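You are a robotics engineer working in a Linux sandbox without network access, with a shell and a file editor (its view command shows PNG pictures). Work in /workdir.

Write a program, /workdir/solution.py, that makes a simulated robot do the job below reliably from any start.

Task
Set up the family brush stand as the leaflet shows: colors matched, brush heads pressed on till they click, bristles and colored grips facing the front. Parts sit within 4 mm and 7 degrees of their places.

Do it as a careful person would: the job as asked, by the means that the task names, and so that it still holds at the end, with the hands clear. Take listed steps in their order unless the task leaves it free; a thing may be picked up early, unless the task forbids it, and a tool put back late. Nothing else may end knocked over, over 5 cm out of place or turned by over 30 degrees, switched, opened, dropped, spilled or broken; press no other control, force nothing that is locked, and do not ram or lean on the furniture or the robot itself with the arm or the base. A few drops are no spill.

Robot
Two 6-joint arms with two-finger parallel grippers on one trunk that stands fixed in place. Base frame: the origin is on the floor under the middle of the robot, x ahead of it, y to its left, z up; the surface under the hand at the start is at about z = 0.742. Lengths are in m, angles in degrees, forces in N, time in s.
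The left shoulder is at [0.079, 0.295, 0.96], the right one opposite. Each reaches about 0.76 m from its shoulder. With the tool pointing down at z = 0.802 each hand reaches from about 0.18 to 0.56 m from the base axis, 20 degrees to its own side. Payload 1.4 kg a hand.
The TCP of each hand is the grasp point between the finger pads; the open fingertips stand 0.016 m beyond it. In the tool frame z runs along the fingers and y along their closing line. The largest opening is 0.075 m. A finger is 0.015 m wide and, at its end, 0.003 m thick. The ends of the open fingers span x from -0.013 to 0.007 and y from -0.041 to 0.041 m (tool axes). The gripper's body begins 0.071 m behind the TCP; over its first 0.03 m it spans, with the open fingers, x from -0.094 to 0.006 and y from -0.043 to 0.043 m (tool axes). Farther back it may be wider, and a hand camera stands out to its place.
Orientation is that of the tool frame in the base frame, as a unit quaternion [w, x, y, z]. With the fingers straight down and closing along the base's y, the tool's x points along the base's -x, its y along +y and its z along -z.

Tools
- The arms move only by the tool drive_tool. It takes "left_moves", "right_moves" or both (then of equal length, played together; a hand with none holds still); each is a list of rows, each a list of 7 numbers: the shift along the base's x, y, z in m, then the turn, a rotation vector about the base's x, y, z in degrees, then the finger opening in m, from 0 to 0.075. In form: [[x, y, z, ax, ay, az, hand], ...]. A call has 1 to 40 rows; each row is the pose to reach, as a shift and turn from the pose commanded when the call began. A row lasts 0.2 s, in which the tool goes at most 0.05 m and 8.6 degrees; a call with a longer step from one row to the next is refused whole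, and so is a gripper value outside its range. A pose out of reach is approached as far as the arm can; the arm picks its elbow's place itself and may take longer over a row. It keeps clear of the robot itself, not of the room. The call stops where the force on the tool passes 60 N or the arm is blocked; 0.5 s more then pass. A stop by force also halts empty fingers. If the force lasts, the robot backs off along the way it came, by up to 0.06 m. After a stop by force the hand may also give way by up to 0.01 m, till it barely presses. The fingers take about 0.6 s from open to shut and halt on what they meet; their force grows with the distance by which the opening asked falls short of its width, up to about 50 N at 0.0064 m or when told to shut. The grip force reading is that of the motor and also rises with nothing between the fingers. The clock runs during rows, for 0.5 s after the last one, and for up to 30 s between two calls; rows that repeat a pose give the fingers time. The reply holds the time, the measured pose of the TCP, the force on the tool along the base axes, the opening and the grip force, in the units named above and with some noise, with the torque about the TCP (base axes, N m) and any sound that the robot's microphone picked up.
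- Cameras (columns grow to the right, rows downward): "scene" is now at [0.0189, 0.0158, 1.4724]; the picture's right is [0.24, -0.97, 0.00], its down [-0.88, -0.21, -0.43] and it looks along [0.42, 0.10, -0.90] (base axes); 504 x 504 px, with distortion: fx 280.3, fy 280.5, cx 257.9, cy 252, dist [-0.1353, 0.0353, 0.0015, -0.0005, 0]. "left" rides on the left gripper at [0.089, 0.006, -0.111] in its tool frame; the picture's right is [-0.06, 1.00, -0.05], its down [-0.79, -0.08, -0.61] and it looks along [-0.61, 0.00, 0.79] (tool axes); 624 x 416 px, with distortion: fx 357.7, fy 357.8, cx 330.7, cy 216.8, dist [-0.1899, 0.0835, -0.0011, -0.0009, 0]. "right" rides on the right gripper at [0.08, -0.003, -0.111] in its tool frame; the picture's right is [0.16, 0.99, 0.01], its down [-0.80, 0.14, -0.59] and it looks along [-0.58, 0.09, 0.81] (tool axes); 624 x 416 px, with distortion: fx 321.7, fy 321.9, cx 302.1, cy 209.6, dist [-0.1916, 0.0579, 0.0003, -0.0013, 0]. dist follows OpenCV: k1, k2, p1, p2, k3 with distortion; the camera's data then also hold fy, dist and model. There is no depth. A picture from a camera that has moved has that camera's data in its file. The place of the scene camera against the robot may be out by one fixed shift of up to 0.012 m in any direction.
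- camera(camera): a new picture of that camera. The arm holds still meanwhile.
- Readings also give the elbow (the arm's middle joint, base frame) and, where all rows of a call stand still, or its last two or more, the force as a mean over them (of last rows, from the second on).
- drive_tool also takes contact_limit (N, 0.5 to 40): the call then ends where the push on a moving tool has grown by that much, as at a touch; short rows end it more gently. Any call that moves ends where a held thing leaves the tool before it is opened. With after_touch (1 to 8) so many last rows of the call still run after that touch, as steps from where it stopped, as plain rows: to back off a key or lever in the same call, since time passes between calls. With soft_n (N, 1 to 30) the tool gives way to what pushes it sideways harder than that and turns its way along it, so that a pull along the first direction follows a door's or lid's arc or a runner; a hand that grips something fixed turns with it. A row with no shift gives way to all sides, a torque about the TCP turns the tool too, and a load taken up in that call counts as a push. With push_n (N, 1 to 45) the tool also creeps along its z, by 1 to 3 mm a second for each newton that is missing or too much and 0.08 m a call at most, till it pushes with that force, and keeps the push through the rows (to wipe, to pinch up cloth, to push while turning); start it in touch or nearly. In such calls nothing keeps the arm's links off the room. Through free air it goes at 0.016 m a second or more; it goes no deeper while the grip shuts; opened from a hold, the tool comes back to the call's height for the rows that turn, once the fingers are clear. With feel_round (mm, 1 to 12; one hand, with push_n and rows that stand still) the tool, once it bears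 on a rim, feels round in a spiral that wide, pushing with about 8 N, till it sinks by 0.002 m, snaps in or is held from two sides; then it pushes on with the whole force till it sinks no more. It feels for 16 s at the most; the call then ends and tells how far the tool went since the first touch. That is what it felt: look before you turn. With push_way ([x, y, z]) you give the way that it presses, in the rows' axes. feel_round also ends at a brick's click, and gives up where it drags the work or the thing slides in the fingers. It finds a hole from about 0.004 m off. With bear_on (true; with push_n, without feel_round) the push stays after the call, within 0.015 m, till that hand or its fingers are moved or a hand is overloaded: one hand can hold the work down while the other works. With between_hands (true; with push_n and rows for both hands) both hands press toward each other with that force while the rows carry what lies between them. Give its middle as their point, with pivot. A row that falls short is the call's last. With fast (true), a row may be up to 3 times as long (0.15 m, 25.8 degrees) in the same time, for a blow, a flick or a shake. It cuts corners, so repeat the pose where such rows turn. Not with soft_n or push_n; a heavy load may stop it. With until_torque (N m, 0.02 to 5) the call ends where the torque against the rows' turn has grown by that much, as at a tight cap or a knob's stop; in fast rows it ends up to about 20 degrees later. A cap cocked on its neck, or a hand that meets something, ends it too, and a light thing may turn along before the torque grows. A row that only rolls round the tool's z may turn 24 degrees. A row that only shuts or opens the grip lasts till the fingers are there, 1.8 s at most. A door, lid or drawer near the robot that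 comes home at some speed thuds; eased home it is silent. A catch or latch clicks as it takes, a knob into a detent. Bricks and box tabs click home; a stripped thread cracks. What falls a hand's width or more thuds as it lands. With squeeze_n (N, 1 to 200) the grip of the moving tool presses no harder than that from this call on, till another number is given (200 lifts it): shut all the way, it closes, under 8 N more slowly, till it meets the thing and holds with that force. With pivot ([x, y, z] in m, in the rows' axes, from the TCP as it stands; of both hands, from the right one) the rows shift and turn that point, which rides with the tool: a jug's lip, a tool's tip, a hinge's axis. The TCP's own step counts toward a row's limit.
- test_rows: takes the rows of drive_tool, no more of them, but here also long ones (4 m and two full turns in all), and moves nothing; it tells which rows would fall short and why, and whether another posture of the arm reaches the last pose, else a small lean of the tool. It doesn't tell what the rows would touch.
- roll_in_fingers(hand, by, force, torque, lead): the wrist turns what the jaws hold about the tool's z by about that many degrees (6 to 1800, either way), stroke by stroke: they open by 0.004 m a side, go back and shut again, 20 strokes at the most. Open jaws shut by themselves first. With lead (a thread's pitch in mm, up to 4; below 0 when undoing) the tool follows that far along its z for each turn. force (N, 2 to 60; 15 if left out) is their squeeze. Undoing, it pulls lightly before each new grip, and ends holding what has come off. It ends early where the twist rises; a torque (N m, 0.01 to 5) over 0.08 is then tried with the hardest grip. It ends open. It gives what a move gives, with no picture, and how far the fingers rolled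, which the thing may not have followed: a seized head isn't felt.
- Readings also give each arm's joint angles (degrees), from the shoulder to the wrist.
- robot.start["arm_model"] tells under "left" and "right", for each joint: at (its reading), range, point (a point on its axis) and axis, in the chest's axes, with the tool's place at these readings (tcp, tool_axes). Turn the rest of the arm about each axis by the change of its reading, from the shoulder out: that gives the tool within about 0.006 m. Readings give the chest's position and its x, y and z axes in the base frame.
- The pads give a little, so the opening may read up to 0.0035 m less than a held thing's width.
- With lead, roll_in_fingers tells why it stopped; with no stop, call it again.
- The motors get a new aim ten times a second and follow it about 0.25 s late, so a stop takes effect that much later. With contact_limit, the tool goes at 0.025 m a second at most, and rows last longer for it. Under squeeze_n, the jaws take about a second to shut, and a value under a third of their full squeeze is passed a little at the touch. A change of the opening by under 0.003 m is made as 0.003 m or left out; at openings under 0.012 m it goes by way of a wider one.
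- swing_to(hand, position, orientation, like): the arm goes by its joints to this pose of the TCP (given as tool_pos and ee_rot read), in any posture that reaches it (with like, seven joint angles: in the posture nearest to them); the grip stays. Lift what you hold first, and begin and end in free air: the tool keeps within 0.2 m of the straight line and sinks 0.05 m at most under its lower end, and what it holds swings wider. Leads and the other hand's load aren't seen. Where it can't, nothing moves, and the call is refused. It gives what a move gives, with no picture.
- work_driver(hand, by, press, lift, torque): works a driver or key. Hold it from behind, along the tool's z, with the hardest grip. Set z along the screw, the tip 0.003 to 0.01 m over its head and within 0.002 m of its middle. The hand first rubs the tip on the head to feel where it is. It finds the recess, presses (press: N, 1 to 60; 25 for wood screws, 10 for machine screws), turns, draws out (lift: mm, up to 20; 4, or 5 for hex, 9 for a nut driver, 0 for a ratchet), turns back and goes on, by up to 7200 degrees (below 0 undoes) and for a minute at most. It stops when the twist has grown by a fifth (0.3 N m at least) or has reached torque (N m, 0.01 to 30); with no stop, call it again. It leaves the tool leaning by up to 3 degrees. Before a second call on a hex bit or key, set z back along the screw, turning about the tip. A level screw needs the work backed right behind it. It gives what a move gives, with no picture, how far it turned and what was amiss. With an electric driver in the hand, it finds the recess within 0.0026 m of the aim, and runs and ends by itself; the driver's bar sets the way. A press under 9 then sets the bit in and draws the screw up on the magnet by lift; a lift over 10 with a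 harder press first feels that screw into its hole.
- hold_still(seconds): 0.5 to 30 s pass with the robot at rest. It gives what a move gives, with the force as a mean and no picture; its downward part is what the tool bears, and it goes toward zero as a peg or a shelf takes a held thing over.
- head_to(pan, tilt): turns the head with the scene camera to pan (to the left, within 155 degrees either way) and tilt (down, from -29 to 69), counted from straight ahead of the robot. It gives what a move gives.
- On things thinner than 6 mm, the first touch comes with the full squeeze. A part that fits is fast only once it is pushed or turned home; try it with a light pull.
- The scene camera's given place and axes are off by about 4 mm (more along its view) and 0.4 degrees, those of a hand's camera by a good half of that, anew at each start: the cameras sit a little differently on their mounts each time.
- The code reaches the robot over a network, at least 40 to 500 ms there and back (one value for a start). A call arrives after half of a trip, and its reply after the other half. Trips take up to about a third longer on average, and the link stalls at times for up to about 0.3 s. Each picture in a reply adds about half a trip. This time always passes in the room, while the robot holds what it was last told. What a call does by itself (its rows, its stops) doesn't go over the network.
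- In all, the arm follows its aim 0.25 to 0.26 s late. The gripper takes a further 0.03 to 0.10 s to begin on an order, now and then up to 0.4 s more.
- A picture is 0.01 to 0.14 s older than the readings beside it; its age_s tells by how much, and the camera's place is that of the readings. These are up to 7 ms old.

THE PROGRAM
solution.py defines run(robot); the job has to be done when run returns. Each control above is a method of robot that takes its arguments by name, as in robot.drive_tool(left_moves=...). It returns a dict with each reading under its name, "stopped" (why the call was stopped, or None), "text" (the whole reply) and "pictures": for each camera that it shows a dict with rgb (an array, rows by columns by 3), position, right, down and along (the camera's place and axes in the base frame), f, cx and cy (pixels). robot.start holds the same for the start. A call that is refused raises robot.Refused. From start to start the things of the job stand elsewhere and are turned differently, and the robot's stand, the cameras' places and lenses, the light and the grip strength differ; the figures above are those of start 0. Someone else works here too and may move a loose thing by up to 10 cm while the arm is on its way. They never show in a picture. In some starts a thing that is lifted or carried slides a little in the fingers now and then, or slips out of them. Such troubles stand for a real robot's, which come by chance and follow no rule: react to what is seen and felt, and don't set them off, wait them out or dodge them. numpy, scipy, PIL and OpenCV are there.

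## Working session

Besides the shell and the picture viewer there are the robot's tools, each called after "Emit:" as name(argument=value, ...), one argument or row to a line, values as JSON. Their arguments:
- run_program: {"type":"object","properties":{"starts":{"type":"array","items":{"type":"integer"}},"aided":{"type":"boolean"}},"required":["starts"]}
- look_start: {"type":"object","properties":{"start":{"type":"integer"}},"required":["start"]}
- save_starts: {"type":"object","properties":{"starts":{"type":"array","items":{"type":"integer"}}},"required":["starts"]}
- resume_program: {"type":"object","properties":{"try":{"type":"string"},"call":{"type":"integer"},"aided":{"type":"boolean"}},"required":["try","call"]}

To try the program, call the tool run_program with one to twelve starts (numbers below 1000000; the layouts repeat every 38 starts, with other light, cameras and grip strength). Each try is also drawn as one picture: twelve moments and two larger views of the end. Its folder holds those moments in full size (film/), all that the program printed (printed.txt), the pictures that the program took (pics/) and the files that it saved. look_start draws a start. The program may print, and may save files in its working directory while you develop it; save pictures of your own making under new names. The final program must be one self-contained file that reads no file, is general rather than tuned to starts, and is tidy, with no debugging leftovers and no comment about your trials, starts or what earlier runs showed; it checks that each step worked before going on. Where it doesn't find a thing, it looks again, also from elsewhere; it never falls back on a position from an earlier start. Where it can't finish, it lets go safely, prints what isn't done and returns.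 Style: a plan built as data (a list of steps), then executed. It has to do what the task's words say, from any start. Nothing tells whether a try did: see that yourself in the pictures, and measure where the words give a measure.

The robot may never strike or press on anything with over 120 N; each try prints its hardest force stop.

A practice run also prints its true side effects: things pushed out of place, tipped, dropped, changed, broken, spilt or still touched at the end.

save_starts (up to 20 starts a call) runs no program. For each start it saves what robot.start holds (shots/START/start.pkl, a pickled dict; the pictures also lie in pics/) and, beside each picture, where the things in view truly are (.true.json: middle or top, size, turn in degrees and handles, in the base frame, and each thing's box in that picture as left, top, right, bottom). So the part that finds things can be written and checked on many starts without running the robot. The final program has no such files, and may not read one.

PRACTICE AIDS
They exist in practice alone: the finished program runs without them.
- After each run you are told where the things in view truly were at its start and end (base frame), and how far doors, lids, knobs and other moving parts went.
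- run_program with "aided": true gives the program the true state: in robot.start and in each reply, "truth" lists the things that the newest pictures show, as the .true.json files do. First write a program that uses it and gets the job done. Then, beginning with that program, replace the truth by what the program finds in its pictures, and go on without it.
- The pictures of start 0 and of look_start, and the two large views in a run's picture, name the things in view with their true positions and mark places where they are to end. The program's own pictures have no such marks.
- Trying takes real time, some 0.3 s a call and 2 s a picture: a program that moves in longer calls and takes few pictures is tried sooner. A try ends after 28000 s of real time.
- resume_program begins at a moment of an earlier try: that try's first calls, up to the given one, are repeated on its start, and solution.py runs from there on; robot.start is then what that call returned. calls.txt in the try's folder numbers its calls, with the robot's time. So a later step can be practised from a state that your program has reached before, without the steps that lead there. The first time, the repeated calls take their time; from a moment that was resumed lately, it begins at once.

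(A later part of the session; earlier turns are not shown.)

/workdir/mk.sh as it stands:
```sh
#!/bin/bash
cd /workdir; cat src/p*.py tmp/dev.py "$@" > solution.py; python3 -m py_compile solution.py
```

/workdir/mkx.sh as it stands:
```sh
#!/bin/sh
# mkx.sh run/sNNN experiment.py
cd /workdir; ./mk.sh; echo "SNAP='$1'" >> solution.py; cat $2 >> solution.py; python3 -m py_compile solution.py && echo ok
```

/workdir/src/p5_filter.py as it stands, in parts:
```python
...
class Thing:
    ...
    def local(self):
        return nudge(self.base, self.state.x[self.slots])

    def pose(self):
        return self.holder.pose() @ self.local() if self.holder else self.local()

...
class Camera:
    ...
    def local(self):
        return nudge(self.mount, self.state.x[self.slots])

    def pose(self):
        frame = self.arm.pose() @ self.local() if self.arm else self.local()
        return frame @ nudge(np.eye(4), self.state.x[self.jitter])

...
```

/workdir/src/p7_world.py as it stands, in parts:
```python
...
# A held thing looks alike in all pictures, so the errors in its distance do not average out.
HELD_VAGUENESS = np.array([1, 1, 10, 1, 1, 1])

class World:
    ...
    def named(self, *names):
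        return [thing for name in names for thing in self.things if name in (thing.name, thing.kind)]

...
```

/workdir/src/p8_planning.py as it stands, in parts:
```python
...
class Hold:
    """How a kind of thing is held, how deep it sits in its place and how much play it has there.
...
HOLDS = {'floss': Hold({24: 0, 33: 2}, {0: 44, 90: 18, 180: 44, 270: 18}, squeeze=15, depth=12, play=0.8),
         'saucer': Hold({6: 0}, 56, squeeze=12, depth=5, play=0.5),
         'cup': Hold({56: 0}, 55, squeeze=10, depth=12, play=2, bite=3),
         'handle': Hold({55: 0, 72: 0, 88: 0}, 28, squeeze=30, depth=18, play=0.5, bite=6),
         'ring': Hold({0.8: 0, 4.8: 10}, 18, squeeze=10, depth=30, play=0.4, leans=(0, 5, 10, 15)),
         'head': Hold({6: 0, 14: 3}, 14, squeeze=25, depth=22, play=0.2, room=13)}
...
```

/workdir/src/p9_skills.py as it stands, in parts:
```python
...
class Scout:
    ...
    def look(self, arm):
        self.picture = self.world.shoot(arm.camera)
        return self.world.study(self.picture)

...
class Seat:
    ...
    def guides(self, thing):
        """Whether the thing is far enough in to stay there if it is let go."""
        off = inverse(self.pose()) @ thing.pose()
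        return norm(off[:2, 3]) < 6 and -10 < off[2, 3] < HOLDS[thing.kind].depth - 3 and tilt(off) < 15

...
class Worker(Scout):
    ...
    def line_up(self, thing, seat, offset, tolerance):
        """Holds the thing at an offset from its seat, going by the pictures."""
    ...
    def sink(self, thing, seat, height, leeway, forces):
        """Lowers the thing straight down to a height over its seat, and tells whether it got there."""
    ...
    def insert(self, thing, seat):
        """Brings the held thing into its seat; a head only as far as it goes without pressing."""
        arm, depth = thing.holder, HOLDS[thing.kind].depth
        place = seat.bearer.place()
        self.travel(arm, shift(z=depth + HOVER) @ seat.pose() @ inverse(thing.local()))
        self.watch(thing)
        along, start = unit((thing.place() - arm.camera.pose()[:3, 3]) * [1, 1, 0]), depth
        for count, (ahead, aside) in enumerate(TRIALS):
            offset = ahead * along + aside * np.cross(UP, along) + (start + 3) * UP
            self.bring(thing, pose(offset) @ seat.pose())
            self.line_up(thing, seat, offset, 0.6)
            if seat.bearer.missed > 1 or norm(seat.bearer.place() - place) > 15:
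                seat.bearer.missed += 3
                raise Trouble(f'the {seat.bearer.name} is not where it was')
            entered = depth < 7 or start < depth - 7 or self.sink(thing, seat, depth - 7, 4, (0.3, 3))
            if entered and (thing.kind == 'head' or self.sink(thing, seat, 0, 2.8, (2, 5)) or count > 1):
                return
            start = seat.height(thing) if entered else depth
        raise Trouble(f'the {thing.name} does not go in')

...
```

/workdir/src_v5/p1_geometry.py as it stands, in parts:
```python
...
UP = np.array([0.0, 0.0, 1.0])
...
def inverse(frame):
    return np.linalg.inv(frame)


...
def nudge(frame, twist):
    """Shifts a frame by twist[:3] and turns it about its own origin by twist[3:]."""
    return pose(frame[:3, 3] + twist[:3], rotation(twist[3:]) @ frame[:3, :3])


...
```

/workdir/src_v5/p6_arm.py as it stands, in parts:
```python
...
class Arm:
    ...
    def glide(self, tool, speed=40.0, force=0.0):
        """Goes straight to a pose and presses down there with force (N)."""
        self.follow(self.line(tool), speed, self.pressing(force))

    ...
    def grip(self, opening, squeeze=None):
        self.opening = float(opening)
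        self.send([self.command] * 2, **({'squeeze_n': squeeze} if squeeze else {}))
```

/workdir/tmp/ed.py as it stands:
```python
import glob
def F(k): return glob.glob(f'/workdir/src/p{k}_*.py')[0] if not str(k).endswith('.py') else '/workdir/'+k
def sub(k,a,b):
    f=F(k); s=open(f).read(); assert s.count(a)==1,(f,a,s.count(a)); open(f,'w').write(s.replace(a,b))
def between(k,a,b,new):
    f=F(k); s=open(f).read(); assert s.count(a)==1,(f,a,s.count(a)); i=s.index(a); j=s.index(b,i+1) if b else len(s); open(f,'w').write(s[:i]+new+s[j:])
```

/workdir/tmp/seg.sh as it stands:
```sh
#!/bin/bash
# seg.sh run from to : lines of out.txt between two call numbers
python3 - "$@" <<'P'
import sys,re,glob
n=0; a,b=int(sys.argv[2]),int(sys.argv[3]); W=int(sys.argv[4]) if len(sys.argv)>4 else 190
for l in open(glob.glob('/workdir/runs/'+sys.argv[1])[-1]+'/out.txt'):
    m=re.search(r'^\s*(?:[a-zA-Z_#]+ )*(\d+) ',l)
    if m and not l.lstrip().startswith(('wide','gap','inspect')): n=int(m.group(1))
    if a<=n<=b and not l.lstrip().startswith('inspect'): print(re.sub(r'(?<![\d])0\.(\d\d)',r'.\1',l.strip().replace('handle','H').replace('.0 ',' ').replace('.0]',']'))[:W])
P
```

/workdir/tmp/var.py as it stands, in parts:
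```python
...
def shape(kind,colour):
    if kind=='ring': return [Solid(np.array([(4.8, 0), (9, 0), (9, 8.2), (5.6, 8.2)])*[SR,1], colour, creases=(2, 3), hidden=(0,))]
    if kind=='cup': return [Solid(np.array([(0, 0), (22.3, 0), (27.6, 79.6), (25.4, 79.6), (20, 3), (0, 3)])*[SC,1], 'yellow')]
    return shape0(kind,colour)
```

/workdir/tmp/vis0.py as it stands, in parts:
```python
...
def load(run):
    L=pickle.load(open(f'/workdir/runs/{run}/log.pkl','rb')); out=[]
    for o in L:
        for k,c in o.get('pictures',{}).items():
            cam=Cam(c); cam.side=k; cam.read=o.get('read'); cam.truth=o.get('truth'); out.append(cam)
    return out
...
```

```bash
cd /workdir; tmp/seg.sh '036_*t0' 85 135 175 | sed 's/stand([^)]*)//'; grep -h -B1 'heard: snap' runs/03[36]_*/out.txt | grep -o 'est\[[^]]*\] true\[[^]]*\]' | awk '{printf "%s/%s ", $3, $9}'; echo; tmp/seg.sh '036_*10' 478 520 175
```

```text
90 r  saucer(239,.84,1.11,0) [-5.7 4 7.8 0] [-6.4 4.2 6.6 0.7] est[1 0.6 6.6 -0.2 -0.3 0.6] true[1.4 0.9 5 -54] tilt 0,0
95 r  saucer(239,.82,1.09,0) [-6 3.4 7.9 0] [-6.4 4.1 6.6 0.7] est[0.5 0.1 6.7 -0.2 -0.1 -0.4] true[1.4 0.9 5 -54] tilt 0,0
102 r  saucer(238,.80,1.06,1) [-5.4 3.8 7.6 0] [-6.4 4 6.7 0.6] est[-0.8 -0.3 3.9 -0 0.2 -0] true[-0.6 -0.1 2 -54] tilt 0,0
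104 r  saucer(238,.80,1.04,3) [-5.5 4.5 7.1 0] [-6.4 4 6.7 0.6] est[-0.9 0.3 3.4 -0 0.1 -0.1] true[-0.6 -0.1 2 -54] tilt 0,0
BLOCKED 104 saucer 3.4 for 0
106 r  saucer(237,.78,1.02,1) [-5.9 3.1 8 0] [-6.3 4 6.7 0.6] est[-1.4 -1 4.9 -0.2 0.3 -0.1] true[-0.6 -0.1 3 -54] tilt 1,0
115 r  saucer(238,.76,1.04,0) [-5.8 3.2 8.1 0] [-6.3 4 6.7 0.6] est[-0.2 0.1 4.9 0.1 0 0.7] true[0.4 0.9 3 -53] tilt 0,0
117 r  saucer(236,.77,1.03,1) [-6.1 4.4 7.6 0] [-6.3 4 6.7 0.6] est[-0.5 0.2 3.9 0 0.1 -0.1] true[0.4 -0.1 2 -54] tilt 0,0
119 r  saucer(237,.74,1.07,2) [-6.2 4.4 7.3 0] [-6.3 4 6.7 0.6] est[-0.6 0.2 3.7 0.1 0.2 -0.1] true[0.4 -0.1 2 -54] tilt 0,0
BLOCKED 119 saucer 3.7 for 0
121 r  saucer(238,.82,1.00,1) [-5.8 3.2 7.9 0] [-6.3 4 6.7 0.6] est[1.8 1.2 9.7 0.1 -0.2 -0.2] true[2.4 1.9 8 -54] tilt 0,0
125 r  saucer(237,.78,.98,1) [-5.8 2.8 8.1 0] [-6.3 3.9 6.7 0.6] est[0.7 1.9 6.9 0.4 0.2 1] true[1.4 2.9 5 -53] tilt 0,0
128 r  saucer(238,.72,1.05,0) [-6 3.7 7.7 0] [-6.3 3.9 6.7 0.6] est[-0.5 0.7 4 0.1 0.4 -0.2] true[0.4 0.9 2 -54] tilt 1,0
BLOCKED 128 saucer 4 for 0
132 r  saucer(273,.70,1.14,11) [-7.1 2.8 8.3 0] [-7.3 3.4 6.7 -0.1] est[-2.7 0.5 4.1 1.6 5.4 -0.1] true[-2.4 0.9 -1 -55] tilt 5,0
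135 r saucer(217,.61,1.11,2) [-6.7 2 7.7 0]
grasp 135 saucer right pitch 35 z 21 q [32.8 44.7 89.4 12.4 77.8 -10.4] doubt 4.8
14.8/14.0 14.3/14.0 14.5/14.0 16.0/14.0 4.1/4.0 15.2/15.0 13.9/15.0 4.3/5.0 3.9/4.0 15.3/15.0 5.2/5.0 5.2/5.0 14.1/14.0 14.2/14.0 14.2/14.0 4.8/5.0 4.8/5.0 4.8/4.0 14.6/15.0 5.7/5.0 18.5/18.0 4.2/4.0 5.0/4.0 4.9/4.0 4.5/4.0 2.9/3.0 3.4/4.0 5.0/5.0 5.2/6.0 3.6/5.0 4.6/5.0 4.7/5.0 4.6/5.0 4.8/5.0 4.8/5.0 4.4/4.0 4.9/5.0 4.6/5.0 5.5/5.0 
479 l head(160,.91,.55,4) [-4.2 1.8 4.5 0]
481 l head(169,.95,.49,2) [-4.1 1.8 4.3 0]
489 l head(62,.79,.49,6) [-5.7 3.1 4.2 0]
gap 13.7 in hand [-1.1 0.2 -0.1 0.7 -4.1 -1.4]
491 l head(62,.89,.70,2) [-6.8 3.1 5.2 0.1]
insert 491 head ending 0,0
493 l pinkH(133,.84,1.15,9) head(62,.85,.76,1) [1.9 6.3 4.6 -1.1] [2.9 4.1 4.5 -1.4] est[-8.4 3.7 34.8 0.1 0.2 -0.8] true[-7.3 1.5 34 0] tilt 3,0
TROUBLE 493 out of reach ['work_on', 'advance', 'insert', 'insert', 'bring', 'glide', 'line']
stand_on 494 head [590 115 750.7]
496 l pinkH(145,.69,1.04,21) head(62,.87,.79,1) [-4.8 6.8 5.2 0.2] [1.9 4.1 4.5 -0.9] est[-2.4 109.2 -136.5 -0.4 -0.9 34.4] true[3.5 106.6 -138 34] tilt 2,0
498 l pinkH(148,.78,.92,7) head(62,.74,.61,2) [-3.7 5.6 4.8 0.4] [0.9 4.2 4.6 -0.6] est[-10 104.9 -165 0 0.1 33.5] true[-5.5 103.6 -166 33] tilt 3,0
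504 l pinkH(142,.59,1.00,11) head(64,.81,.44,1) [-4.5 7.8 4.5 0.6] [1 4.1 4.6 -0.7] est[-12.4 103.8 -168.9 -0.5 0.8 32.6] true[-6.5 100.6 -169 32] tilt 4,0
506 l pinkH(143,.65,1.00,9) head(62,.82,.49,1) [-4.3 8.7 4.3 0.9] [1.1 4.2 4.7 -0.7] est[-12.1 103.4 -168.6 -0.9 0.8 32.8] true[-6.5 99.6 -169 32] tilt 4,0
508 l pinkH(143,.78,.97,6) head(62,.79,.51,1) [-4.8 7.2 4.5 0.7] [0.9 4.2 4.7 -0.6] est[-12.4 101.8 -169.9 -1 0.8 32.7] true[-6.5 99.6 -170 32] tilt 4,0
wide blue H 1.60,1->2.12 [0.1 0.1 0.5 -0.4 8.9 -2.2]
512 l pinkH(105,.65,.85,1) head(140,.72,.61,1) [-2.7 7.1 4.9 1.1] [0.6 4.1 4.7 -0.6] est[-12.2 102.5 -170 -0.4 -0.8 32.9] true[-9.5 99.6 -170 32] tilt 0,0
wide stand .81,17->1.57 [12.6 1.9 3.9 -0.2 1.8 -0.1]
515 l head(110,.78,1.06,24) [-0.3 6.5 4.6 -0.3]
wide stand .63,4->1.70 [11.2 1.7 1.5 -0.1 0.2 0.4]
517 l head(107,.74,1.15,16) [0.5 6.2 4.6 0.6]
twist 517 head -60.0
grasp 517 head left pitch 25 z 21 q [19.7 61.3 59.7 27 93.1 9.3] doubt 0.9
520 l head(123,.68,.98,3) [0.5 5.7 4.6 0.6]
```

```bash
cd /workdir/tmp; cat > e.py <<'E'
from ed import *
sub('7',"np.array([1, 1, 10, 1, 1, 1])","np.array([1, 1, 8, 1, 1, 1])")
sub('3',"[(4.8, 0), (9, 0), (9, 8.2), (5.6, 8.2)]","[(4.9, 0), (9.2, 0), (9.2, 8.2), (5.7, 8.2)]")
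sub('3',"(22.3, 0), (27.6, 79.6), (25.4, 79.6)","(22.05, 0), (27.3, 79.6), (25.1, 79.6)")
sub('8',"'saucer': Hold({6: 0}","'saucer': Hold({7.3: 0}")
sub('9',"-10 < off[2, 3] < HOLDS[thing.kind].depth - 3 and","-10 < off[2, 3] < 0.75 * HOLDS[thing.kind].depth and")
sub('9',"""            entered = depth < 7 or start < depth - 7 or self.sink(thing, seat, depth - 7, 4, (0.3, 3))
""","""            entered = depth < 8 or start < depth - 8 or self.sink(thing, seat, depth - 8, 4, (0.3, 3))
            if entered and HOLDS[thing.kind].play > 1:
                self.line_up(thing, seat, 1.5 * UP, 0.7)
""")
E
python3 e.py; grep -n "27\.6\|8\.2" ../src/*.py | cut -c1-140; python3 zoom.py 3 420 033_start31:271:pinkring:0,0,4:22 033_start31:275:pinkring:0,0,4:22 033_start31:283:pinkring:0,0,4:40 && echo ok; ./seg.sh '033_*31' 255 285 200; python3 - <<'E'
import json,glob
for s in (31,69,107,145):
    T={}
    for f in glob.glob(f'/workdir/shots/{s}/pics/*.true.json')+glob.glob(f'/workdir/shots/{s}/*.true.json'):
        j=json.load(open(f))
        for t in (j if isinstance(j,list) else j.get('things',[])):
            if 'ring' in t['name'] or 'head tray' in t['name']: T[t['name']]=(t['centre'],t['yaw'],t['tilt'])
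    print(s,T)
E
```

```text
../src/p3_parts.py:51:        return [Solid([(4.9, 0), (9.2, 0), (9.2, 8.2), (5.7, 8.2)], colour, creases=(2, 3), hidden=(0,))]
256 r bluering(70,.93,1.43,1) [0.4 1 4.2 0]
insert 256 blue ring ending -75,0
258 r blueH(123,.70,1.07,7) bluering(70,.83,1.18,0) [1.2 5.1 6.4 0] [3 8.3 4.2 -0.1] est[3.2 6 44 0.3 0.1 -0.7] true[5 9 42 54] tilt 1,0
260 r blueH(144,.71,1.10,4) bluering(69,.86,1.14,0) [1.4 5.3 5.8 0] [2.8 7.8 4.2 -0.3] est[-0.4 0.5 33 -0.1 0 0.2] true[1 3 31 55] tilt 1,0
262 r blueH(167,.73,1.07,3) bluering(69,.81,1.18,0) [0.9 5.2 5.9 0] [2.7 7.6 4.2 -0.5] est[-0.8 0.6 24.1 -0.4 0.2 0.1] true[1 3 22 55] tilt 2,0
264 r blueH(195,.74,1.14,3) bluering(64,.83,1.18,1) [0.6 5.5 5.5 0] [2.6 6.5 3.7 -0.7] est[-2 -1 1.7 -0.2 -0 0.1] true[0 0 0 55] tilt 1,1
268 r blueH(157,.71,.99,2) bluering(80,.90,1.57,2) [0.4 5 6.6 0] [2.7 7.2 4.2 -1.6] est[-2.2 -2.1 2.3 0.9 -0.5 -0.4] true[0 0 0 55] tilt 0,0
271 r bluering(77,.95,1.43,6) [0.9 4.8 5.9 0]
DONE 271 579s blue ring est[-0.6 -0.2 0.1 0.1 0 -77] true[0 0 0 -20] tilt 0,0
grasp 271 pink ring right pitch 0 z 16 q [4 48.1 86.2 47.4 92.6 9.7] doubt 9.8
274 r pinkring(86,.94,1.65,5) [0.9 1.9 3.3 0]
276 r pinkring(94,.93,1.55,3) [1 1.9 3.4 0]
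278 r pinkring(101,.82,1.41,2) [0.9 1.9 3.4 0]
281 r pinkring(63,.92,1.14,3) [0.8 1.1 3.9 0]
gap 17.5 in hand [0 0.2 -0.7 -1.3 0.5 0.4]
wide pink ring 1.61,1->1.88 [0.1 0.2 -1.4 -3 0.3 -1]
283 r head!(141,.13,.18,2) head!(105,.15,.18,1) pinkring(68,.78,1.10,14) [-0.4 1 4.6 0]
insert 283 pink ring ending -158,0
## stopped 284 stopped in row 24 (right hand): the held thing left the tool; the commanded pose is now the measured one
TROUBLE 285 the right arm was stopped in row 24 (right hand): the held thing left the tool; the commanded pose is now the measured one ['work_on', 'advance', 'insert', 'insert', 'travel', 'go', 'follo
wide cup 1.45,33->1.75 [6.1 -11 -2.2 0.9 1 -1.8]
31 {'pink ring': ([0.442, -0.272, 0.758], 41.0, 0), 'blue ring': ([0.344, -0.232, 0.757], -35.0, 0), 'green ring': ([0.339, -0.132, 0.757], 81.0, 0), 'brush head tray': ([0.371, -0.186, 0.761], -79.0, 0)}
69 {'pink ring': ([0.442, -0.272, 0.758], 41.0, 0), 'blue ring': ([0.344, -0.232, 0.757], -35.0, 0), 'green ring': ([0.339, -0.132, 0.757], 81.0, 0), 'brush head tray': ([0.371, -0.186, 0.761], -79.0, 0)}
107 {'pink ring': ([0.442, -0.272, 0.758], 41.0, 0), 'blue ring': ([0.344, -0.232, 0.757], -35.0, 0), 'green ring': ([0.339, -0.132, 0.757], 81.0, 0), 'brush head tray': ([0.371, -0.186, 0.761], -79.0, 0)}
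145 {'pink ring': ([0.442, -0.272, 0.758], 41.0, 0), 'blue ring': ([0.344, -0.232, 0.757], -35.0, 0), 'green ring': ([0.339, -0.132, 0.757], 81.0, 0), 'brush head tray': ([0.371, -0.186, 0.761], -79.0, 0)}Traceback (most recent call last):
  File "/workdir/tmp/zoom.py", line 6, in <module>
    r,n,name,*m=a.split(':'); d=glob.glob('/workdir/runs/'+r+'*')[-1]; w,p=restore(f'{d}/s{int(n):03d}.pkl'); ms=w.study(p)
                                                                           ~~~~~~~^^^^^^^^^^^^^^^^^^^^^^^^^^
  File "/workdir/tmp/replay.py", line 20, in restore
    d,data,side,truth=pickle.load(open(f,'rb')); w=World(Fake([(0,0,START)])); w.truth=truth
                                  ~~~~^^^^^^^^
FileNotFoundError: [Errno 2] No such file or directory: '/workdir/runs/033_start31/s275.pkl'
```

```bash
cd /workdir/tmp; python3 zoom.py 3 300 033_start31:274:pinkring:0,0,4:22 033_start31:278:pinkring:0,0,4:22 033_start31:283:pinkring:0,0,4:60 && echo ok; python3 - <<'E'
import json,glob,numpy as np
# distance of each ring from the tray's outer edge, for all saved starts
out=[]
for s in range(38):
    T={}
    for f in glob.glob(f'/workdir/shots/{s}/pics/*.true.json')+glob.glob(f'/workdir/shots/{s}/*.true.json'):
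        j=json.load(open(f))
        for t in (j if isinstance(j,list) else j.get('things',[])):
            if 'ring' in t['name'] or 'head tray' in t['name']: T[t['name']]=t
    tr=T.pop('brush head tray',None)
    if not tr: continue
    for k,t in T.items():
        a=np.radians(tr['yaw']); v=(np.array(t['centre'])-tr['centre'])*1000; v=np.abs([v[0]*np.cos(a)+v[1]*np.sin(a),-v[0]*np.sin(a)+v[1]*np.cos(a)]); e=max(v[0]-100,v[1]-110)
        if abs(e)<14: out.append((s,k[0],round(e),round((t['centre'][2]-tr['centre'][2])*1000)))
print(out)
E
```

```text
ok
[(12, 'p', -13, -4), (14, 'b', -13, -4), (26, 'g', 9, -8), (31, 'p', -2, -3), (37, 'g', -14, -4)]
```

View /workdir/tmp/a.png

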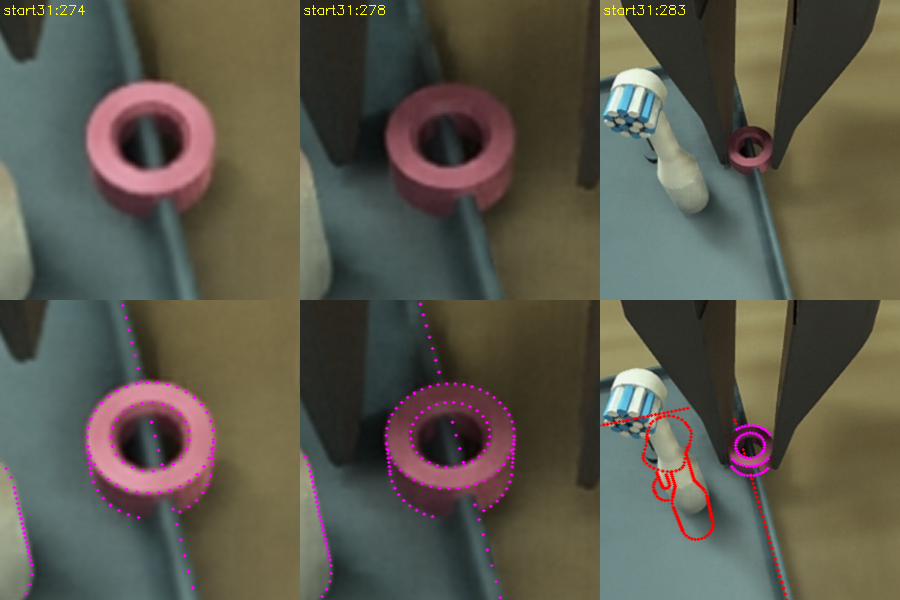

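```bash
cd /workdir; cat > tmp/x1.py <<'E'
def experiment(robot):
    ring=K.world.named('pink ring')[0]; arm=ring.holder; K.focus=[ring]
    def tell(s):
        K.look(arm); print(s,arm.reply['right_force'],round(arm.gap,1),[(t['name'][-4:],t['centre'],t['tilt']) for t in K.spy.now if t['name'] in('pink ring','brush head tray')])
    tell('start'); start=ring.pose(); local=ring.local(); arm.grip(0,40); axis=arm.pose()[:3,1]
    for k in range(1,7):
        arm.glide(nudge(start,np.r_[0,0,2*k,axis*15*(-1)**k])@inverse(local),60); tell(f'rock {k}')
    arm.glide(nudge(start,np.r_[0,0,20,0,0,0])@inverse(local),40); tell('up')
E
./mkx.sh 033_start31/s281 tmp/x1.py
```

```text
ok
```

```bash
cd /workdir && cat tmp/x1.py && cat mkx.sh mk.sh && wc -l src/*.py && ls runs | tail -20
```

```text
def experiment(robot):
    ring=K.world.named('pink ring')[0]; arm=ring.holder; K.focus=[ring]
    def tell(s):
        K.look(arm); print(s,arm.reply['right_force'],round(arm.gap,1),[(t['name'][-4:],t['centre'],t['tilt']) for t in K.spy.now if t['name'] in('pink ring','brush head tray')])
    tell('start'); start=ring.pose(); local=ring.local(); arm.grip(0,40); axis=arm.pose()[:3,1]
    for k in range(1,7):
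        arm.glide(nudge(start,np.r_[0,0,2*k,axis*15*(-1)**k])@inverse(local),60); tell(f'rock {k}')
    arm.glide(nudge(start,np.r_[0,0,20,0,0,0])@inverse(local),40); tell('up')
#!/bin/sh
# mkx.sh run/sNNN experiment.py
cd /workdir; ./mk.sh; echo "SNAP='$1'" >> solution.py; cat $2 >> solution.py; python3 -m py_compile solution.py && echo ok
#!/bin/bash
cd /workdir; cat src/p*.py tmp/dev.py "$@" > solution.py; python3 -m py_compile solution.py
   206 src/p1_geometry.py
   126 src/p2_shapes.py
    84 src/p3_parts.py
   182 src/p4_pictures.py
   241 src/p5_filter.py
   201 src/p6_arm.py
   363 src/p7_world.py
   344 src/p8_planning.py
   540 src/p9_skills.py
    31 src/pa_plan.py
  2318 total
031_start37
031_start4
031_start6
032_start0
033_start12
033_start14
033_start26
033_start31
033_start32
033_start37
034_start37
035_start37
036_start0
036_start10
036_start2
036_start3
036_start5
036_start7
036_start8
036_start9
```

Emit:
resume_program(
  try="033_start31",
  call=280,
  aided=true,
)

```text
start 31: the program ran to its end; ended at 638 s after 16 calls; force stops 0; side effects: tb pink ring is still touched; tb head does not stay where it was left; tb right does not stay where it was left; picture: runs/037_start31/film.png
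truly, at the start (base frame, m): family brush stand middle [0.41, 0.058, 0.77], turned 19.0 degrees; pink toothbrush handle middle [0.371, 0.412, 0.837], turned 166.0 degrees; pink ring middle [0.442, -0.272, 0.758], turned 41.0 degrees; blue toothbrush handle middle [0.359, 0.471, 0.837], turned 7.0 degrees; blue ring middle [0.344, -0.232, 0.757], turned -35.0 degrees; green toothbrush handle middle [0.383, 0.354, 0.837], turned -140.0 degrees; green ring middle [0.339, -0.132, 0.757], turned 81.0 degrees; floss box middle [0.229, 0.46, 0.776], turned -95.0 degrees; gray drip saucer middle [0.318, -0.185, 0.761], turned -118.0 degrees; yellow rinsing cup middle [0.275, 0.369, 0.793], turned 4.0 degrees; brush head middle [0.434, -0.098, 0.79], turned -81.0 degrees; brush head middle [0.41, -0.159, 0.79], turned -78.0 degrees; brush head middle [0.424, -0.247, 0.79], turned -96.0 degrees; handle tray middle [0.307, 0.4, 0.757], turned -79.0 degrees; brush head tray middle [0.371, -0.186, 0.761], turned -79.0 degrees
truly, at the end (base frame, m): family brush stand middle [0.41, 0.058, 0.77], turned 19.0 degrees; pink toothbrush handle middle [0.304, 0.022, 0.857], turned 22.0 degrees; pink ring middle [0.448, -0.275, 0.776], turned 33.0 degrees; blue toothbrush handle middle [0.353, 0.039, 0.857], turned 19.0 degrees; blue ring middle [0.353, 0.039, 0.915], turned -1.0 degrees; green toothbrush handle middle [0.402, 0.056, 0.857], turned 19.0 degrees; green ring middle [0.402, 0.056, 0.915], turned 102.0 degrees; floss box middle [0.447, 0.071, 0.796], turned -161.0 degrees; gray drip saucer middle [0.507, 0.092, 0.781], turned -69.0 degrees; yellow rinsing cup middle [0.506, 0.094, 0.817], turned -25.0 degrees; brush head middle [0.502, -0.133, 0.775], turned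 89.0 degrees; brush head middle [0.479, -0.171, 0.779], turned -119.0 degrees; brush head middle [0.433, -0.249, 0.807], turned -103.0 degrees; brush head tray middle [0.388, -0.181, 0.777], turned -86.0 degrees; handle tray middle [0.306, 0.402, 0.757], turned -78.0 degrees; blue pajama top middle [0.488, 0.668, 0.779], its own corners (two of the hem, then the upper outer ends) [[0.511, 0.68, 0.761], [0.488, 0.686, 0.751], [0.416, 0.746, 0.75], [0.529, 0.573, 0.765]], the middle of its top edge [0.44, 0.642, 0.751], 22% lying open
```

```bash
cd /workdir && cat runs/037_start31/out.txt | tail -20; cat runs/037_start31/printed.txt | tail; ls runs/037_start31 runs/037_start31/pics
```

```text
rock 1 [1.2, -1.1, -0.7] 17.1 [('ring', [0.435, -0.276, 0.759], 2), ('tray', [0.366, -0.187, 0.762], 0)]
    wide head 1.37,10->2.12 [-2.2 0.1 -5.2 1.6 -1.7 3.2]
    wide pink ring 1.23,1->1.87 [0.0 0.3 -2.1 -7.9 -1.5 0.0]
    6 r pinkring(63,0.76,1.11,8) [0.6 4.9 -0.2 0.0] 
rock 2 [-3.6, 1.0, 1.8] 17.1 [('ring', [0.443, -0.273, 0.76], 2), ('tray', [0.376, -0.184, 0.764], 1)]
    wide head 1.05,8->1.42 [3.5 2.5 2.2 -0.6 -0.9 0.5]
    wide pink ring 0.86,7->1.46 [-0.1 -1.3 8.9 11.9 0.2 2.2]
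    8 r pinkring(46,0.67,0.79,22) [4.3 8.3 -0.8 0.0] 
rock 3 [2.2, -1.2, -1.7] 16.7 [('ring', [0.435, -0.279, 0.764], 3), ('tray', [0.371, -0.187, 0.765], 2)]
    wide pink ring 1.51,17->2.05 [0.1 1.0 -0.1 -9.1 -1.1 -0.5]
    10 r head!(126,0.11,0.13,9) pinkring(66,0.79,1.26,10) [-2.9 2.6 1.8 0.0] 
rock 4 [-3.7, 0.2, -1.0] 16.7 [('ring', [0.45, -0.279, 0.764], 6), ('tray', [0.387, -0.186, 0.772], 6)]
    wide pink ring 0.79,8->1.36 [-0.1 -1.1 8.6 10.4 0.2 1.9]
    12 r pinkring(54,0.59,0.77,18) [-0.0 3.0 -5.8 0.0] 
rock 5 [1.3, 0.3, -1.1] 16.7 [('ring', [0.44, -0.274, 0.769], 4), ('tray', [0.377, -0.181, 0.768], 3)]
    14 r head!(125,0.07,0.10,5) head!(77,0.00,-0.00,0) pinkring(64,0.77,1.17,4) [-1.7 1.8 1.8 0.0] 
rock 6 [-2.7, -0.1, -0.2] 16.7 [('ring', [0.455, -0.274, 0.772], 15), ('tray', [0.398, -0.18, 0.792], 14)]
    wide head 1.48,24->1.91 [-1.8 6.0 -3.3 0.6 -3.1 2.5]
    16 r pinkring(63,0.87,1.13,3) [-4.4 3.9 -15.4 0.0] 
up [2.2, -0.8, -1.6] 16.7 [('ring', [0.448, -0.275, 0.776], 2), ('tray', [0.388, -0.181, 0.777], 1)]
runs/037_start31:
calls.pkl
calls.txt
film
film.png
out.txt
pics
printed.txt
s001.pkl
s004.pkl
s006.pkl
s008.pkl
s010.pkl
s012.pkl
s014.pkl
s016.pkl
solution.py

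runs/037_start31/pics:
323_right.json
323_right.png
327_right.json
327_right.png
329_right.json
329_right.png
331_right.json
331_right.png
333_right.json
333_right.png
335_right.json
335_right.png
337_right.json
337_right.png
340_right.json
340_right.png
```

View /workdir/runs/037_start31/pics/340_right.png

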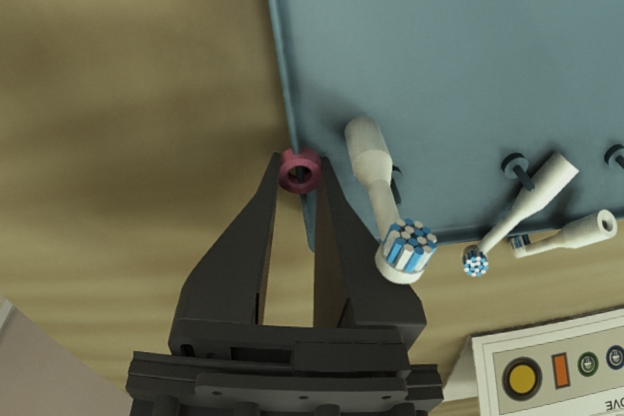

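```bash
cd /workdir && cat src/p3_parts.py && cat src/pa_plan.py
```

```text
# ---------------------------------------------------------------- the parts

COLOURS = ('pink', 'blue', 'green')
DECK = 24
SOCKETS = dict(zip(COLOURS, (-112, -60, -8)))
SLOT, CIRCLE = 40, 104
TRAY_FLOOR, TRAY_RIM = 4, 3.5
HANDLE_SIDE = [(14.1, 0), (14.1, 103), (13.3, 120), (12.6, 128), (9.5, 138)]
SHOULDER, COLLAR, SHAFT_TIP = 138, 146, 168
GRIP_ANGLE, GRIP_HEIGHTS, BAND = 62.3, [38, 48, 58, 68, 78, 88, 112], 22.5
ROUND = np.arange(0, 360, 4)
SYMMETRY = {'stand': 360, 'leaflet': 360, 'tray': 180, 'floss': 180, 'head': 360, 'handle': 360}
SAUCER_FLOOR = 3.7
HOLDER = Solid([(13, -2), (17.6, -2), (17.6, 13), (13, 13)])
BRUSH = shift(z=67) @ turn(0, 90)


def shape(kind, colour):
    """The solids of a thing. Its origin is the middle of its foot, and its front faces -y."""
    if kind == 'stand':
        return [Solid([(14.7, 0), (18.3, 0), (18.3, 18), (16.7, 18), (14.7, 15)], c, at=shift(x, 0, DECK),
                      creases=(0, 1), hidden=(3, 4)) for c, x in SOCKETS.items()] + [
            rod((0.2, 0), (0.2, 11.8), colour='grey', core=(12.3, 25.3), at=shift(SLOT, 0, DECK)),
            Solid([(28.6, 0), (32.1, 0), (32.1, 4.7), (30, 4.7), (28.6, 3.2)], at=shift(CIRCLE, 0, DECK)),
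            rod((0.1, 0), (4.6, 1.9), (6.5, 6.4), (6.5, 19), (5, 22.5), (1.5, DECK), colour='white',
                core=(138.5, 38.5))]
    if kind == 'tray':
        return [Solid([(0, 0), (8.3, 0), (11, 8.8), (10, 10), (8.3, 10), (6, TRAY_FLOOR), (0, TRAY_FLOOR)], 'teal',
                      core=(89, 99))]
    if kind == 'leaflet':
        return [rod((0.5, -3), (0.5, 0), colour='white', core=(209.5, 148), at=turn(0, 63) @ shift(y=148.5))]
    if kind == 'handle':
        arc, button = np.linspace(-GRIP_ANGLE, GRIP_ANGLE, 15), carry(turn(0, 90), on_round(ROUND, 1, 0))
        return [rod(*HANDLE_SIDE, colour='white+' + colour, creases=(5,)),
                rod((4.4, SHOULDER), (4.4, COLLAR), hidden=(1,)),
                rod((1.8, COLLAR), (1.8, 165.5), (0.75, SHAFT_TIP), hidden=(1,)),
                Border(4.9 * button + [0, -14.1, 97.5], -button, colour, (0, -0.2, 0)),
                Border(on_round(arc, 13, 123.9), UP, colour, on_round(arc, 1, 0)),
                Border(on_round(arc, 14.1, 29.7), -UP, colour, on_round(arc, 1, 0)),
                Border(on_round(ROUND, 14.1, BAND + 2.5), UP, colour, on_round(ROUND, 1, 0)),
                Border(on_round(ROUND, 14.1, BAND - 2.8), -UP, colour, on_round(ROUND, 1, 0))] + [
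            Border(on_round(side * GRIP_ANGLE, [14.1, 14.1, 13.2], [32, 103, 122]),
                   on_round(side * (GRIP_ANGLE + 90), 1, 0), colour, on_round(side * GRIP_ANGLE, 1, 0))
            for side in (-1, 1)]
    if kind == 'head':
        return [rod((7, 0), (7, 24), (3.65, 36), (3, 67), colour='white'),
                rod((5, -2.7), (6.5, -0.7), (6.5, 3.2), colour='white', at=BRUSH),
                rod((6, 3.2), (6, 10), at=BRUSH, hidden=(1,))]
    if kind == 'ring':
        return [Solid([(4.9, 0), (9.2, 0), (9.2, 8.2), (5.7, 8.2)], colour, creases=(2, 3), hidden=(0,))]
    if kind == 'saucer':
        return [Solid([(0, 0), (27.7, 0), (27.9, 14), (26.35, 14), (24, 3), (0, 3)], 'grey', creases=(2, 3))]
    if kind == 'cup':
        return [Solid([(0, 0), (22.05, 0), (27.3, 79.6), (25.1, 79.6), (20, 3), (0, 3)], 'yellow')]
    return [rod((0.3, 0), (2.7, 2.4), (2.7, 43.6), (0.3, 46), colour='orange', core=(6.3, 19.3))]


def lying(thing):
    """The pose of a part that has fallen over, against the point under its middle."""
    height, lean = {'floss': (9, 90), 'cup': (25, 86), 'head': (7, 90)}.get(thing.kind, (thing.radius, 90))
    return shift(z=height) @ turn(1, lean) @ shift(z=-thing.height / 2)


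def fittings(kind):
    """The collars or pegs on the tray that brings the handles or heads."""
    places = [shift(x, 65, TRAY_FLOOR) for x in (-60, 0, 60)]
    if kind == 'handle':
        return [Solid([(14.8, 0), (17.6, 0), (17.6, 12), (14.8, 12)], at=at) for at in places]
    return [rod(*side, at=at) for at in places for side in (((6, 0), (6, 4)), ((1.8, 4), (1.8, 20)))]


# One finger in the tool frame, for a shut gripper: rows of z, back x and thickness. Its front is flat.
FINGER = np.array([(15, -4.2, 2.8), (-11.6, -28.3, 7.6), (-49, -62, 22), (-69, -70, 23)])
FINGER_FRONT, PADS = 6.9, 8 * UP


def finger_edges(gap):
    """The edges of both fingers that the hand's camera sees against the background."""
    outer = [(FINGER_FRONT, 2.83, 15), (FINGER_FRONT, 7.62, -11.6), (7.6, 17.4, -37.6)]
    inner = [(-4.2, -0.3, 15), (-28.3, 0.6, -11.6)]
    tip = [(FINGER_FRONT, 0.5, 15), (FINGER_FRONT, 2.2, 15)]
    return [Border((np.array(points) + [0, gap / 2, 0]) * [1, side, 1], np.multiply(outward, [1, side, 1]), 'dark')
            for points, outward in ((outer, (0, 1, 0)), (inner, (0, -1, 0)), (tip, UP)) for side in (1, -1)]


# ---------------------------------------------------------------- the job

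PLAN = [
    ('find the stand and the parts', 'survey', []),
    ('floss into its slot', 'assemble', [('floss', 'stand', (SLOT, 0, DECK))]),
    ('saucer into its circle', 'assemble', [('saucer', 'stand', (CIRCLE, 0, DECK))]),
    ('cup onto the saucer', 'assemble', [('cup', 'saucer', (0, 0, SAUCER_FLOOR))]),
    ('handles into their sockets, grips to the front', 'assemble',
     [(f'{colour} handle', 'stand', (SOCKETS[colour], 0, DECK)) for colour in COLOURS]),
    ('rings onto their handles', 'assemble',
     [(f'{colour} ring', f'{colour} handle', (0, 0, SHOULDER)) for colour in COLOURS]),
    ('grips still to the front', 'check', ['handle']),
    ('heads pressed on, bristles to the front', 'assemble',
     [('head', f'{colour} handle', (0, 0, COLLAR)) for colour in COLOURS]),
    ('everything still in place', 'check', ['handle', 'head', 'ring', 'floss', 'saucer', 'cup']),
    ('each head has clicked', 'count_clicks', []),
    ('hands clear', 'clear_hands', []),
]


def run(robot):
    worker = Worker(robot)
    for number, (_, action, arguments) in enumerate(PLAN):
        try:
            getattr(worker, action)(*arguments)
        except (Trouble, robot.Refused) as trouble:
            print(f'Stopped because {trouble}. Not done:', '; '.join(step[0] for step in PLAN[number:]))
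            worker.give_up()
            return
```

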